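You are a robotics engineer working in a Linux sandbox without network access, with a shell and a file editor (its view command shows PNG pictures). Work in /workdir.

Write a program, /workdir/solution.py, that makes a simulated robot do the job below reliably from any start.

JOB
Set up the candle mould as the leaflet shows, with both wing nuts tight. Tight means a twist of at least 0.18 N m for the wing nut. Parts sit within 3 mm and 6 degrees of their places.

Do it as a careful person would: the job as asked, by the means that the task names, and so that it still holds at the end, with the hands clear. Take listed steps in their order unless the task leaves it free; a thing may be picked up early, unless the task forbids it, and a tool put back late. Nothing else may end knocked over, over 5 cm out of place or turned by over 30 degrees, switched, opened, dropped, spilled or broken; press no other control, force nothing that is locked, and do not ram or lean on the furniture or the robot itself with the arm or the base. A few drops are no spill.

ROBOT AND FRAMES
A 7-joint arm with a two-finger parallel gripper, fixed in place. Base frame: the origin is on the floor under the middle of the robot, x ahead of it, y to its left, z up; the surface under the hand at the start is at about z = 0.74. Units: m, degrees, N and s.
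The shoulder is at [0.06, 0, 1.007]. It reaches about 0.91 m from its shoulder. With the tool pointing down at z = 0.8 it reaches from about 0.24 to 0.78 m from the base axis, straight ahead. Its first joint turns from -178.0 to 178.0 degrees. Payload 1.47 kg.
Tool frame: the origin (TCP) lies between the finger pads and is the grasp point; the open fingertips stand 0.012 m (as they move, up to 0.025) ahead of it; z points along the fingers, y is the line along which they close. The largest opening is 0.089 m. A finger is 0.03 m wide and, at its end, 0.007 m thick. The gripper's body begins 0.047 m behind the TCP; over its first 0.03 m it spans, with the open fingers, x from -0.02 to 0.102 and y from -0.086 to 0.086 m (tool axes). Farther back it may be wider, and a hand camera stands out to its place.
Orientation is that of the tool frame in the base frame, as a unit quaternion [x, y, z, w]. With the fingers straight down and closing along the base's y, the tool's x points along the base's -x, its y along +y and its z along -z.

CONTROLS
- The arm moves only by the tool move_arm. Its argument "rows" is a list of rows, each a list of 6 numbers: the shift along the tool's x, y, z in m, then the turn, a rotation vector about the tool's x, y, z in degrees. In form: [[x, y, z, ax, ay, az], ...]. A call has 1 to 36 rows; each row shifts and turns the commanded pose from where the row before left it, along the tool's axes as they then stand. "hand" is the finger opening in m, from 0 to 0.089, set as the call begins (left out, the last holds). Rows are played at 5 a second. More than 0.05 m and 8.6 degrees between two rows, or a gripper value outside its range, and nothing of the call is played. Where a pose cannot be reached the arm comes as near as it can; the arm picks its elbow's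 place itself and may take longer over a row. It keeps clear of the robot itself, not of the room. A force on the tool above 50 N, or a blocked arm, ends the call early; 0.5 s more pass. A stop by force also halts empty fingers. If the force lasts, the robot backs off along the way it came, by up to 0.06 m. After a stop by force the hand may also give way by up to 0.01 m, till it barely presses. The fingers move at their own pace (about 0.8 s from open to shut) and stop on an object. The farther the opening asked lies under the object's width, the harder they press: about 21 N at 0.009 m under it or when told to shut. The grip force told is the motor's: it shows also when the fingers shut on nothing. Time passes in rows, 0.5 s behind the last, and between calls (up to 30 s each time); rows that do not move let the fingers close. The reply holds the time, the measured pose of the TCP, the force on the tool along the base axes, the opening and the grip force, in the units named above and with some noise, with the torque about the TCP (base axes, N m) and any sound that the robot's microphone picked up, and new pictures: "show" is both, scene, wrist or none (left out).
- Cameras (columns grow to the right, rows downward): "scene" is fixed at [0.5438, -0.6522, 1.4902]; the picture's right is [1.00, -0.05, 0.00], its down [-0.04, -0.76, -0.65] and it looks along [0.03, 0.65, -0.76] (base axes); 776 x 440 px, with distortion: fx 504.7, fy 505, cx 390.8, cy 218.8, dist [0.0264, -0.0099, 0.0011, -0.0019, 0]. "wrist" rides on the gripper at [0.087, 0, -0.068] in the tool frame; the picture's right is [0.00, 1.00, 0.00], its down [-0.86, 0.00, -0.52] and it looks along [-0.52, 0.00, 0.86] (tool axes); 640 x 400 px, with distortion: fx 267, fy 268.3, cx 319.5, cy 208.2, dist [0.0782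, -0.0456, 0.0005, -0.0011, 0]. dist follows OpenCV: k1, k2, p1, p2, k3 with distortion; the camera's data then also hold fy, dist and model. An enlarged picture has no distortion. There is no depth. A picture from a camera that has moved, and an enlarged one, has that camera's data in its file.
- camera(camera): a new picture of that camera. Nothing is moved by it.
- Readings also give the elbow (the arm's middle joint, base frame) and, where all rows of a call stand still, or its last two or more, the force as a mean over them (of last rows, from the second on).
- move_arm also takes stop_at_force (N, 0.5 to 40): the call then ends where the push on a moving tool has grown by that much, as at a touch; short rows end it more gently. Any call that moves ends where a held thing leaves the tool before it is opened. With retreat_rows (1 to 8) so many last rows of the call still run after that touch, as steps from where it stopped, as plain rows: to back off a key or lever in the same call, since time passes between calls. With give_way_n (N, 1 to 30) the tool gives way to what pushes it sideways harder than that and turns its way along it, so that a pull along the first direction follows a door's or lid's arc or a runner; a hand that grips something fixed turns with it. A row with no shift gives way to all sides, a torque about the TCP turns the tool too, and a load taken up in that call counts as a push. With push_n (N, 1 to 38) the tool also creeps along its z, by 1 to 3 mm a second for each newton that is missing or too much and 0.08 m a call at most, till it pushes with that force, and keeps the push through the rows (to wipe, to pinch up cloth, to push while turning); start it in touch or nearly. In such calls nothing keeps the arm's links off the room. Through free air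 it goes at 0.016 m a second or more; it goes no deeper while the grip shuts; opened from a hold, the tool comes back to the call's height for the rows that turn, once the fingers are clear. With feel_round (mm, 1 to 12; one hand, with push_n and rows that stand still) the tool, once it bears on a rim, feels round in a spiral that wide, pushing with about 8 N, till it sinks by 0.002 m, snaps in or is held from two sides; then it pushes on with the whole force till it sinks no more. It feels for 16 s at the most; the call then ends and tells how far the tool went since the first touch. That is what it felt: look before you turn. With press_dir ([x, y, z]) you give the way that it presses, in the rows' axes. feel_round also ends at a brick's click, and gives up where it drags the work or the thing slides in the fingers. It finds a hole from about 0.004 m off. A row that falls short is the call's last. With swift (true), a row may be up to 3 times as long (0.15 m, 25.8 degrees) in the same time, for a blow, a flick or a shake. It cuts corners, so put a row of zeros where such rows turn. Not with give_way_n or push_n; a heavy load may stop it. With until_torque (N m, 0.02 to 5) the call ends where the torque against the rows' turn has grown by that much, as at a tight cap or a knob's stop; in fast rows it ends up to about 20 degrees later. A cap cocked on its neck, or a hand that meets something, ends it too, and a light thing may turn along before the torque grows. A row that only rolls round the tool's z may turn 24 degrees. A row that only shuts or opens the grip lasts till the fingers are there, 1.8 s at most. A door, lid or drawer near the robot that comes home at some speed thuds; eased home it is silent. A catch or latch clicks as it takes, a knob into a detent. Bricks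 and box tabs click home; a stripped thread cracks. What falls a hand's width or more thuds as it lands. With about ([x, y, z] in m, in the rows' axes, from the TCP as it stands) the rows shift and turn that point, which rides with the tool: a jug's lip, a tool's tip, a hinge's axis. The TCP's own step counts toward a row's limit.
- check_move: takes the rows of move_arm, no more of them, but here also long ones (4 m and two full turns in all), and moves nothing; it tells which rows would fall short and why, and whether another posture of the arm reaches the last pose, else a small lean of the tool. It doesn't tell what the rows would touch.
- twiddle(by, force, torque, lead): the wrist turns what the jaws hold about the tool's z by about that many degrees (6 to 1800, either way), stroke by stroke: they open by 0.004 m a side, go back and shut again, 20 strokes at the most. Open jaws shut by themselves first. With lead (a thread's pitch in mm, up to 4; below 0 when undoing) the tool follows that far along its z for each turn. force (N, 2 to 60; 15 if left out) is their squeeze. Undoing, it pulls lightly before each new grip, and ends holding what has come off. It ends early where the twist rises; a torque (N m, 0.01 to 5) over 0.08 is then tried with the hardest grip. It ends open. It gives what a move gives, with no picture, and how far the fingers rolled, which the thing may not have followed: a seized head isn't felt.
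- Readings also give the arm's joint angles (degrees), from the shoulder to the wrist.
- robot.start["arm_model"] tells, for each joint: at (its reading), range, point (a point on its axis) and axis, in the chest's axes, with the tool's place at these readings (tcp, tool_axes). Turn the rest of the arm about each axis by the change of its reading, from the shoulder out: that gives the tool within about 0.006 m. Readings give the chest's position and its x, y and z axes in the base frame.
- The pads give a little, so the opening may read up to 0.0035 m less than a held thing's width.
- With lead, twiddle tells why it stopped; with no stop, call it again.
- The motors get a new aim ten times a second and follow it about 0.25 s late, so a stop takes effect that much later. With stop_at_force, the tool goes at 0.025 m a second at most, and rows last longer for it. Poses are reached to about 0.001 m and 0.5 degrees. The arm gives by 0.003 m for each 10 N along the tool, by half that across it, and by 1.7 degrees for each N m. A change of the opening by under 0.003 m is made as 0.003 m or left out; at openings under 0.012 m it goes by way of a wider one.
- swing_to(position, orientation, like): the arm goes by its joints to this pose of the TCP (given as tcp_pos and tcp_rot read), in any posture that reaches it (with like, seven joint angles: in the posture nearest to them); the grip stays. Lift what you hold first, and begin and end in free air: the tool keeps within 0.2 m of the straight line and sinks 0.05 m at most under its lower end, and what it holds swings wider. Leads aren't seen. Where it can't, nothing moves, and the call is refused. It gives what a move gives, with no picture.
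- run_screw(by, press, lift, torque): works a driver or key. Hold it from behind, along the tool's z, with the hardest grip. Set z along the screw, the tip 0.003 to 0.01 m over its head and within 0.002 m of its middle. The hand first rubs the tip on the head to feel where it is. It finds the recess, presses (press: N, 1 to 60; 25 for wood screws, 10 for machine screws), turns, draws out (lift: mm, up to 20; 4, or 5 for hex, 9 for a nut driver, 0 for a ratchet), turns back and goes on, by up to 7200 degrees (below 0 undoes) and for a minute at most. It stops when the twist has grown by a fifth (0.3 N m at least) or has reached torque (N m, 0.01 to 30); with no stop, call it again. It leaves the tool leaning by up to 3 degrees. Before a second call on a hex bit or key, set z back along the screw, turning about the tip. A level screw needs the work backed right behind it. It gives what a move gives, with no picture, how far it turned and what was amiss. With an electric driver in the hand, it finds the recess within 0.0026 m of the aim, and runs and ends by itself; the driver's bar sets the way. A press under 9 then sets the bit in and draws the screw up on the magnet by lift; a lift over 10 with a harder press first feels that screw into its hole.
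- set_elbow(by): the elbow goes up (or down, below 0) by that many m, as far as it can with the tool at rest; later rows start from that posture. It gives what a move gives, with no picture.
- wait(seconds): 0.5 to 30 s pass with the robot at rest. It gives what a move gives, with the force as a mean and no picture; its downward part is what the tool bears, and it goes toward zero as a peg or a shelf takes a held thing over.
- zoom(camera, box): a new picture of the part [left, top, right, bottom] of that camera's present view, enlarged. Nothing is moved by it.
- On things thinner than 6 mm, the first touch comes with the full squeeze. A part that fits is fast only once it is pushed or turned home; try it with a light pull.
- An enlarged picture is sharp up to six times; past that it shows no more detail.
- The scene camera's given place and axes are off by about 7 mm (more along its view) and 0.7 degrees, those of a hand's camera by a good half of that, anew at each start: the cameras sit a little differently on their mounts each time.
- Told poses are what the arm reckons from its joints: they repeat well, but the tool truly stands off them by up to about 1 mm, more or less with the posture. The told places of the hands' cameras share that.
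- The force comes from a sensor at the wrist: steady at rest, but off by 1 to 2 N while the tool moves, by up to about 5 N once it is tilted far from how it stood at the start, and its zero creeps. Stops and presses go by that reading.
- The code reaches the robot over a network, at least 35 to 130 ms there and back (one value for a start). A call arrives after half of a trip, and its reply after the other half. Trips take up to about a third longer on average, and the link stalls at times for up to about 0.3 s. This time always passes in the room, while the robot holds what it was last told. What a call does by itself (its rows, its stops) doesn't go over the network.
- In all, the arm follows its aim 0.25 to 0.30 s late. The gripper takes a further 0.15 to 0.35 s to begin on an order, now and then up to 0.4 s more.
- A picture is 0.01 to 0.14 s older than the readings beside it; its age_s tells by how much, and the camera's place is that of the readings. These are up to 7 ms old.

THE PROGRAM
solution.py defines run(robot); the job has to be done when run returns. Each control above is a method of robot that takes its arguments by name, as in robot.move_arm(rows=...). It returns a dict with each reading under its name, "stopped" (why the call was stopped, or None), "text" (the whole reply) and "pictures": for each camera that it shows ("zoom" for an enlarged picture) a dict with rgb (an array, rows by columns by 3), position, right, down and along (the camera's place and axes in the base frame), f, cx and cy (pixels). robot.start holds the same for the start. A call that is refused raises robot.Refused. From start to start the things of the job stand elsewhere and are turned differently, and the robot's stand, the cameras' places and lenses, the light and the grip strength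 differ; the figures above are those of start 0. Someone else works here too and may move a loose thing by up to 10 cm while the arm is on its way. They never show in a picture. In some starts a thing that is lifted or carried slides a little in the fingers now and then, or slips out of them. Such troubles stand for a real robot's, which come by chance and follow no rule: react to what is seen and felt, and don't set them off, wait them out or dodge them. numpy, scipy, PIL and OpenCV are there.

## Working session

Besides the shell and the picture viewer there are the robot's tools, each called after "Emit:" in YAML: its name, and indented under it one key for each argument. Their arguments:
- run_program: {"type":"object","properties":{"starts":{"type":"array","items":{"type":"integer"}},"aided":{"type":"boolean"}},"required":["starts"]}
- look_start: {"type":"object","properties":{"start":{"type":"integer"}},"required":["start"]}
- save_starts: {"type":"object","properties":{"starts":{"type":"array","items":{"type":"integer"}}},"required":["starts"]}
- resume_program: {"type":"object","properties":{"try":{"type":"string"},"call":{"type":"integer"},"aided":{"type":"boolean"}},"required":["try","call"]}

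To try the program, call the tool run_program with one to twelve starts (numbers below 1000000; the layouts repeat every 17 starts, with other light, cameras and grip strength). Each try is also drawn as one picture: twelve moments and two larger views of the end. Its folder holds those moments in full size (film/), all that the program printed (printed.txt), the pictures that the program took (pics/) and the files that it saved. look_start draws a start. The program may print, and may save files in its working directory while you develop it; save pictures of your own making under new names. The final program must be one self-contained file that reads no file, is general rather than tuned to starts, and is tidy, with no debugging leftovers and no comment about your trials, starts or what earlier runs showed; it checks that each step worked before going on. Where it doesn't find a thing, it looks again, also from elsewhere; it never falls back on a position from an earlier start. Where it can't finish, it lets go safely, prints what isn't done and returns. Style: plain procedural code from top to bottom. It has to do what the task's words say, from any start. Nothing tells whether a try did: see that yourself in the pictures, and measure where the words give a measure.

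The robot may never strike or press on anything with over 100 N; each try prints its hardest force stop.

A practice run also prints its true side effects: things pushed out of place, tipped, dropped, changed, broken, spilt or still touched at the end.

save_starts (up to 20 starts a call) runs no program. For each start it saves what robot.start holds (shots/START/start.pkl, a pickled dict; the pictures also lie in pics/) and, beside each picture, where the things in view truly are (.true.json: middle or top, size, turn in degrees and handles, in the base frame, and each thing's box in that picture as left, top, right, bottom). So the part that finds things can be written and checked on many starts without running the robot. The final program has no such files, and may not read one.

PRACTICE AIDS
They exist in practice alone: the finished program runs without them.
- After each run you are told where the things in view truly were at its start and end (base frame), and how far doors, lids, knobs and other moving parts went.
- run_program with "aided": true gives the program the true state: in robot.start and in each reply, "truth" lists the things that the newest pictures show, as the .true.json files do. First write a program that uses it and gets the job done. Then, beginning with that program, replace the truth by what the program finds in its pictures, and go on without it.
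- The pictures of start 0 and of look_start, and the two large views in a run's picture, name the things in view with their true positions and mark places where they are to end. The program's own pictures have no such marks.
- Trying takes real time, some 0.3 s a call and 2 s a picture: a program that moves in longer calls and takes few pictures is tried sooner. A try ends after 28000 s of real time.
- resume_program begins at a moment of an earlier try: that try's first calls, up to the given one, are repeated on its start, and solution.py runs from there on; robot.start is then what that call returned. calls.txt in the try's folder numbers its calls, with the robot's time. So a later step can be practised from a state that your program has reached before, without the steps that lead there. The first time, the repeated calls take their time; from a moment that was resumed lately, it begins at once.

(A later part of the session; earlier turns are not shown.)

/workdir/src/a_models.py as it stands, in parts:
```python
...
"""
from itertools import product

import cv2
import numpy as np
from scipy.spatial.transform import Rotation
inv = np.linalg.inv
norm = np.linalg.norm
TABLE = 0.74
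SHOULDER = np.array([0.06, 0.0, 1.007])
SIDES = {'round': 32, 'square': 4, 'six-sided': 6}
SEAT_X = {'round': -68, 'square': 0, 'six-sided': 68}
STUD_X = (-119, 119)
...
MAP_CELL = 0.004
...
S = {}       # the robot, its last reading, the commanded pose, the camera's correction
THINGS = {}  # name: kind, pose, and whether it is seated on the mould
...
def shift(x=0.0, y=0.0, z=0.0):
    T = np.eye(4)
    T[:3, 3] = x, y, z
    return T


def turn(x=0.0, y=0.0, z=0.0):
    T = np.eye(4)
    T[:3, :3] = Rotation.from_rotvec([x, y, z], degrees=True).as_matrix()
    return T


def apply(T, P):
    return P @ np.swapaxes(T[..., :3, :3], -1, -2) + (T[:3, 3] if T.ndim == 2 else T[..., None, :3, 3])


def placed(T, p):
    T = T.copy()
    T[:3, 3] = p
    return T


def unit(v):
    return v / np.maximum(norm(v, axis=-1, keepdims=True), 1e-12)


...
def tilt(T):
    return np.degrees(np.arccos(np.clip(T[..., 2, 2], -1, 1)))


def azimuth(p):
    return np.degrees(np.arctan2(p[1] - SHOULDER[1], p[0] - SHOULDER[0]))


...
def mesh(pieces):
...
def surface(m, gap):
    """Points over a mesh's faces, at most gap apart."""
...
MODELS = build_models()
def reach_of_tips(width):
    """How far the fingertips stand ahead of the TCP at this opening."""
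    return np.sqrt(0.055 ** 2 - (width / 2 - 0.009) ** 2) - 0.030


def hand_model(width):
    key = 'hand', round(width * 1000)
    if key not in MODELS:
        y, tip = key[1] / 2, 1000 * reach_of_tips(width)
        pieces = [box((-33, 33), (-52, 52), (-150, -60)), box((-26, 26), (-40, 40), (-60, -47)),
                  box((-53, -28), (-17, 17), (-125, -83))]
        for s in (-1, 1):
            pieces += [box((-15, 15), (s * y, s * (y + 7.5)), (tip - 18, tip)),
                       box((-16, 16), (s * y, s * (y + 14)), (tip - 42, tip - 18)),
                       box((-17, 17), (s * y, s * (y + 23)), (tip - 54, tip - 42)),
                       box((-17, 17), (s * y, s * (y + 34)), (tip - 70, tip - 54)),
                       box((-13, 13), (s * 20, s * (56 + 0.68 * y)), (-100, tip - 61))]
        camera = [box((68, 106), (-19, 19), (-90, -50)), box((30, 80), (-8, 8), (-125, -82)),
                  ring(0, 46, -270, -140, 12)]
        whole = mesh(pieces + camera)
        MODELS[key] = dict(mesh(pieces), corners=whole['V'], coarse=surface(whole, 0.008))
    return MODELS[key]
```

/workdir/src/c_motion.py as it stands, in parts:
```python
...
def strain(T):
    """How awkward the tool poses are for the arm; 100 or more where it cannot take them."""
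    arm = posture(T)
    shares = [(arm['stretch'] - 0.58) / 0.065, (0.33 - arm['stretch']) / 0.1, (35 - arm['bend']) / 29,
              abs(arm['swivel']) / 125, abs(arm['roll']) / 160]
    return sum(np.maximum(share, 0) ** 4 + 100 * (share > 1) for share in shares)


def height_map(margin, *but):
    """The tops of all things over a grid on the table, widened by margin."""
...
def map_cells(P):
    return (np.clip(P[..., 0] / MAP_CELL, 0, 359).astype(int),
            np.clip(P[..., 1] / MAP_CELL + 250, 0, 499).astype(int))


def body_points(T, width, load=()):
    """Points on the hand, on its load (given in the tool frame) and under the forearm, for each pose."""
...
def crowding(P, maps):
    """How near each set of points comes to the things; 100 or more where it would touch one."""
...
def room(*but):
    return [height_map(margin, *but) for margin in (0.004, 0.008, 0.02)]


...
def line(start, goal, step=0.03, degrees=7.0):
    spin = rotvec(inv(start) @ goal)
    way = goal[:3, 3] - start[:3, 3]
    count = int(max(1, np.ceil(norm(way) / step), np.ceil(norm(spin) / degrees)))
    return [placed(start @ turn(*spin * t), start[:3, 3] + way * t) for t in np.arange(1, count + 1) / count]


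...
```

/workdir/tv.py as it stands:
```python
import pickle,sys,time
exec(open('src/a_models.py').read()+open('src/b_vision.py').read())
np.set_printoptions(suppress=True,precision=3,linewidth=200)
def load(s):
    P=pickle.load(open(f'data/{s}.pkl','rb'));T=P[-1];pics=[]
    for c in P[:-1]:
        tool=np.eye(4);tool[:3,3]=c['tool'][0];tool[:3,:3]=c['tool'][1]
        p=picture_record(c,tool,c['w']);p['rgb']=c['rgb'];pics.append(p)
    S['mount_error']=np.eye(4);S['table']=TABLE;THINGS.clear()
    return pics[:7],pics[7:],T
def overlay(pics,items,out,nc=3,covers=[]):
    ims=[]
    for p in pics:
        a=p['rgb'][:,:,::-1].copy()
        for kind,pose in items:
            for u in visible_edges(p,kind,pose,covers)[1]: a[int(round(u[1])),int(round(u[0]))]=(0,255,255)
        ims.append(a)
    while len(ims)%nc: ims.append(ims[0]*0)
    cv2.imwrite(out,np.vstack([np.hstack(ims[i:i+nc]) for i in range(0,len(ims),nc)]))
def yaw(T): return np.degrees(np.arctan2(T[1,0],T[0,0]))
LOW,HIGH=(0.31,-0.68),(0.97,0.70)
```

```bash
cd /workdir
cat > src/d_plan.py <<'E'


# ---------------------------------------------------------------- choosing grips

def grip(point, heading, pitch, width, depth, aside=0, skew=0, cost=0.0, final=False):
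    """A grip in the thing's frame: the point lies depth behind the fingertips and aside of the pads' middle.
    With a final grip the thing can be put into its place; the others serve to move or turn it first."""
    pose = (shift(*np.array(point) / 1000) @ turn(z=heading) @ turn(y=pitch) @ turn(x=180 + skew)
            @ shift(-aside / 1000, 0, depth / 1000 - reach_of_tips(width / 1000)))
    return dict(pose=pose, heading=heading, width=width / 1000, skew=skew, cost=cost, final=final)


def prism_grips(kind):
    n, grips = SIDES[kind.split()[0]], []
    for heading in range(0, 360, 180 // n if n <= 6 else 15):
        corners = n <= 6 and heading % (360 // n) != 0
        width = 46 / np.cos(np.pi / n) if corners else 46
        if 'tube' in kind:
            grips += [grip((0, 0, 72), heading, pitch, width, depth, cost=3 * corners + (14 - depth) / 8,
                           final=not corners and abs(pitch) <= 20 and depth == 14)
                      for pitch, depth in product([*range(-60, 61, 5), *range(-130, 131, 20)], (14, 6))]
            continue
        grips += [grip((0, 0, 10.5), heading, pitch, width, depth, aside,
                       cost=3 * corners + abs(aside) / 16 + (14 - depth) / 10)
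                  for pitch in range(-180, 180, 10) for depth, aside in ((14, 0), (6, 0), (5, 7), (5, -7))]
        for pitch, aside in product((-10, -5, 0, 5, 10), (-9, -5, 0, 5, 9)):
            lean = np.sin(np.radians(pitch))
            if not corners and (n <= 6 or abs(aside) < 9):
                grips.append(grip((0, 0, 13), heading, pitch, width, 4.5 - 15 * abs(lean) + aside * lean, aside,
                                  cost=abs(pitch) / 10 + abs(aside) / 9, final=True))
    return grips


def grips_for(kind):
    if kind == 'bridge':
        return [grip((x, 0, 8 + abs(skew) / 5), heading, pitch, 20, 5 - abs(skew) / 8, 8 * np.sign(pitch), skew,
                     cost=abs(x) / 40 + abs(skew) / 7, final=x == pitch == skew == 0)
                for x, heading, pitch, skew in product((0, -35, 35), (0, 180), range(-30, 31, 10),
                                                       (0, -5, 5, -10, 10, -15, 15))]
    if kind == 'pin':
        return ([grip((0, 0, 85), heading, pitch, 4.8, 10, cost=abs(pitch) / 20, final=True)
                 for heading, pitch in product(range(0, 360, 15), range(-45, 21, 5))]
                + [grip((0, 0, 62), heading, pitch, 4.8, 3.5, cost=abs(abs(pitch) - 90) / 10, final=pitch < 0)
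                   for heading, pitch in product(range(0, 360, 15), (-90, -85, -100, 90, 100))])
    if kind == 'nut':
        grips = [grip((0, 0, 12), heading, pitch, 40, 5, aside, cost=abs(pitch + 70) / 10 * (pitch != 0), final=True)
                 for heading in (-90, 90) for pitch, aside in ((-70, 5.8), (-80, 3), (-60, 7.5), (0, 0))]
        return grips + [grip((0, 0, 12), heading, side * (90 + lean), 40, 5.5 - abs(lean) / 40,
                             side * np.clip(lean * 0.3, -9, 9), skew, cost=abs(skew) / 3)
                        for heading, side, lean, skew in product((-90, 90), (-1, 1), range(-40, 51, 10),
                                                                 (0, -4, 4, -8, 8))]
    return prism_grips(kind)


def opening_for(width):
    return min(0.0885, width + (0.0105 if width == 0.04 else 0.016))


def headroom(tools, width):
    """How far the open or shut hand stands above the table; its body counts with a margin."""
    corners = np.vstack([hand_model(w)['corners'] for w in (width, opening_for(width))])
    return (apply(tools, corners)[..., 2] - 0.1 * np.maximum(0, -corners[:, 2])).min(-1) - S['table']


def pick_options(name, maps):
    """The usable grips on the thing where it is, the easiest first."""
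    kind, pose = THINGS[name]['kind'], THINGS[name]['pose']
    if 'grips' not in MODELS[kind]:
        MODELS[kind]['grips'] = grips_for(kind)
    options = []
    for width, final in {(g['width'], g['final']) for g in MODELS[kind]['grips']}:
        grips = [g for g in MODELS[kind]['grips'] if (g['width'], g['final']) == (width, final)]
        tools = pose @ np.array([g['pose'] for g in grips])
        lift = np.maximum(0, (0 if kind in ('nut', 'pin') else 0.0015) - headroom(tools, width))
        tools[:, 2, 3] += lift
        lean = 180 - tilt(tools)
        cost = (np.array([g['cost'] for g in grips]) + strain(tools) + (lean / 35) ** 2 + 800 * lift
                + 100 * ((lean > 62) | (lift > 0.003) | (abs(tools[:, 2, 1]) > 0.45)))
        best = [i for i in np.argsort(cost)[:150] if cost[i] < 100]
        if best:
            cost[best] += crowding(body_points(tools[best], opening_for(width)), maps)
        options += [dict(grips[i], pose=inv(pose) @ tools[i], cost=cost[i]) for i in best if cost[i] < 100]
    return sorted(options, key=lambda g: g['cost'])


def plan_insertion(name, options, maps):
    """The easiest final grip, with the way round that the thing is to sit."""
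    thing, plans = THINGS[name], []
    period = {'pin': 15, 'nut': 15}.get(thing['kind'], MODELS[thing['kind']]['period'])
    seats = np.array([thing['at'] @ turn(z=yaw) for yaw in range(0, 360, period)])
    for option in [g for g in options if g['final']][:30]:
        tools = THINGS[thing['onto']]['pose'] @ seats @ option['pose']
        cost = strain(tools) + crowding(body_points(tools, opening_for(option['width'])), maps)
        if cost.min() < 100:
            plans.append(dict(option, seat=seats[np.argmin(cost)], total=option['cost'] + cost.min()))
    return min(plans, key=lambda plan: plan['total'], default=None)


def free_spots(name):
    """A few clear places on the table within easy reach."""
    clear = cv2.distanceTransform((height_map(0, name) == 0).astype(np.uint8), cv2.DIST_L2, 5) * MAP_CELL
    P = np.array([apply(turn(z=heading), np.array([radius, 0, 0])) + [*SHOULDER[:2], S['table']]
                  for heading, radius in product(range(-48, 49, 6), (0.36, 0.41, 0.46, 0.51, 0.56, 0.61))])
    P = P[P[:, 0] > 0.38]
    score = (np.minimum(clear[map_cells(P)], 0.15) - 0.05 * norm(P - THINGS[name]['pose'][:3, 3], axis=1)
             - 0.2 * abs(norm(P[:, :2] - SHOULDER[:2], axis=1) - 0.48))
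    return P[np.argsort(-score)[:4]]


def plan_move(name, options, maps):
    """The easiest way to set the thing down at a free spot, so that it is easier to take from there."""
    kind, plans = THINGS[name]['kind'], []
    m, spots = MODELS[kind], free_spots(name)
    lies = {'pin': {95.2: 0, -95.2: 0}, 'nut': {90: 0, -90: 0}, 'bridge': {0: 0}}.get(kind, {0: 0, 90: 8, -90: 8})
    for pitch, extra in lies.items():
        tried = 0
        for option in options:
            rest = turn(y=pitch) @ turn(z=-option['heading'])
            rest = placed(rest, [*-apply(rest, m['middle'])[:2], -apply(rest, m['V'])[:, 2].min()])
            tool = shift(z=S['table']) @ rest @ option['pose']
            if tilt(tool) < 118 or headroom(tool, option['width']) < -0.001 or tried == 6:
                continue
            tried += 1
            poses = np.array([shift(*p) @ turn(z=azimuth(p) + yaw) @ rest for p in spots for yaw in range(0, 360, 30)])
            tools = poses @ option['pose']
            load = [apply(inv(option['pose']), m['coarse'])]
            cost = (option['cost'] + extra + ((180 - tilt(tool)) / 35) ** 2 + strain(tools)
                    + crowding(body_points(tools, opening_for(option['width']), load), maps)
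                    + 2 * abs((poses[:, :2, 2] * unit(poses[:, :2, 3] - SHOULDER[:2])).sum(1))
                    + np.repeat(np.arange(len(spots)), 12) * 0.1)
            if cost.min() < 100:
                plans.append(dict(option, final=False, spot=poses[np.argmin(cost)], total=cost.min()))
    return min(plans, key=lambda plan: plan['total'], default=None)


def plan_for(name):
    """Straight into its place if that is easy, else to a free spot first; None if neither will do."""
    maps = room(name)
    options = pick_options(name, maps)
    direct = plan_insertion(name, options, maps)
    if direct and (direct['cost'] < options[0]['cost'] + 4 or THINGS[name]['on']):
        return direct
    return plan_move(name, options, maps) or direct
E
python - <<'E'
p='/workdir/src/a_models.py';s=open(p).read()
s=s.replace("import cv2\n","from itertools import product\n\nimport cv2\n")
s=s.replace("""        MODELS[key] = dict(mesh(pieces), coarse=surface(mesh(pieces + camera), 0.008))""",
"""        whole = mesh(pieces + camera)
        MODELS[key] = dict(mesh(pieces), corners=whole['V'], coarse=surface(whole, 0.008))""")
open(p,'w').write(s)
E
cat > t6.py <<'E'
exec(open('tv.py').read());exec(open('src/c_motion.py').read()+open('src/d_plan.py').read())
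def setup(s):
    TH=pickle.load(open(f'data/{s}.things','rb'));T=pickle.load(open(f'data/{s}.pkl','rb'))[-1]
    THINGS.clear();THINGS.update(TH);S['table']=TABLE
    for k,t in zip(('nut 1','nut 2'),[t for t in T if 'nut' in t['name']]): THINGS[k]['pose']=shift(*t['centre'][:2],TABLE)@turn(z=t['yaw'])@MODELS['nut']['rests'][0]
    for k,t in THINGS.items():
        t['on']='block' if 'pin' in k else None
        t['pose'][2,3]+=0 if 'nut' in k else (0.744 if 'pin' in k else 0.74)-t['pose'][2,3]
    for i,sh in enumerate(SIDES):
        THINGS[sh+' seal'].update(onto='base',at=shift(SEAT_X[sh]/1000,0,.015))
        THINGS[f'pin {i-1}'].update(onto=sh+' seal',at=shift(z=.013))
        THINGS[sh+' tube'].update(onto=sh+' seal',at=shift(z=.016))
    THINGS['bridge'].update(onto='base',at=shift(z=.111))
    for i in (0,1): THINGS[f'nut {i+1}'].update(onto='base',at=shift(STUD_X[i]/1000,0,.131))
for s in map(int,sys.argv[1:]):
    setup(s);t0=time.time();line=[]
    for step in ('seal','pin','tube','bridge','nut'):
        todo=[k for k in THINGS if step in k]
        n=0
        while todo and n<8:
            n+=1
            pl={k:plan_for(k) for k in todo}
            k=min(todo,key=lambda k:pl[k]['cost'] if pl[k] else 999);p=pl[k]
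            if p is None: line.append(f'{k} NONE!!!');THINGS[k]['pose']=THINGS[THINGS[k]['onto']]['pose']@THINGS[k]['at'];todo.remove(k);continue
            tool=THINGS[k]['pose']@p['pose']
            txt=f"{k[:2]}{k[-2:]} {p['cost']:.1f}/{p['total']:.1f} L{180-tilt(tool):.0f}"+(' c' if p['width']>.047 else '')
            if p['final']: THINGS[k]['pose']=THINGS[THINGS[k]['onto']]['pose']@p['seat'];todo.remove(k)
            else: THINGS[k]['pose']=p['spot'];txt+=' MOVE'
            if p['total']>5.5 or not p['final']: line.append(txt)
    print(s%17,round(time.time()-t0),' | '.join(line),flush=True)
E
(python t6.py $(seq 102 110) > o1.txt 2>&1 &) ; python t6.py $(seq 111 118) > o2.txt 2>&1; sleep 20; cat o1.txt o2.txt
```

```text
0 7 robe 1.6/2.9 L35 MOVE | brge 2.0/2.1 L10 MOVE
1 6 brge 1.0/1.0 L5 MOVE | nu 2 4.3/4.5 L8 MOVE
2 7 sibe 0.8/1.4 L25 MOVE | robe 2.6/4.9 L45 MOVE | nu 2 4.4/5.2 L30 MOVE
3 6 roal 2.9/4.2 L30 MOVE | brge 6.7/6.9 L14 MOVE
4 6 sial 2.2/3.3 L30 MOVE | nu 2 0.0/0.1 L0 MOVE
5 6 brge 2.3/2.5 L14 MOVE | nu 2 0.1/0.3 L10 MOVE
6 5 sial 6.0/7.1 L30 MOVE
7 6 roal 3.3/4.4 L30 MOVE | robe 2.0/3.8 L40 MOVE
8 13 sial 0.0/0.0 L0 MOVE | sial 0.0/0.0 L0 MOVE | sial 0.0/0.0 L0 MOVE | sial 0.0/0.0 L0 MOVE | sial 0.0/0.0 L0 MOVE | sial 0.0/0.0 L0 MOVE | sial 0.0/0.0 L0 MOVE | sial 0.0/0.0 L0 MOVE | brge 1.5/1.6 L11 MOVE
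9 7 robe 1.8/3.2 L35 MOVE | nu 1 0.0/0.1 L0 MOVE | nu 2 3.2/3.6 L10 MOVE
10 12 sial 0.0/0.0 L0 MOVE | sial 0.0/0.0 L0 MOVE | sial 0.0/0.0 L0 MOVE | sial 0.0/0.0 L0 MOVE | sial 0.0/0.0 L0 MOVE | sial 0.0/0.0 L0 MOVE | sial 0.0/0.0 L0 MOVE | sibe 7.2/10.0 L50 c MOVE | nu 2 1.3/1.5 L10 MOVE
11 13 sial 0.0/0.0 L0 MOVE | sial 0.0/0.0 L0 MOVE | sial 0.0/0.0 L0 MOVE | sial 0.0/0.0 L0 MOVE | sial 0.0/0.0 L0 MOVE | sial 0.0/0.0 L0 MOVE | sial 0.0/0.0 L0 MOVE | sial 0.0/0.0 L0 MOVE | sibe 1.7/3.0 L35 MOVE
12 9 sial 0.1/0.1 L0 MOVE | sial 0.0/0.0 L0 MOVE | sial 0.0/0.0 L0 MOVE | sial 0.0/0.0 L0 MOVE | sial 0.0/0.0 L0 MOVE | sial 0.0/0.0 L0 MOVE | brge 3.1/3.1 L5 MOVE
13 6 sqbe 2.4/4.7 L45 MOVE
14 7 sial 0.0/0.1 L0 MOVE | brge 1.2/5.9 L0
15 6 
16 5 robe 0.9/1.8 L30 MOVE | nu 2 0.1/0.2 L0 MOVE | nu 1 6.3/7.1 L30 MOVE
```

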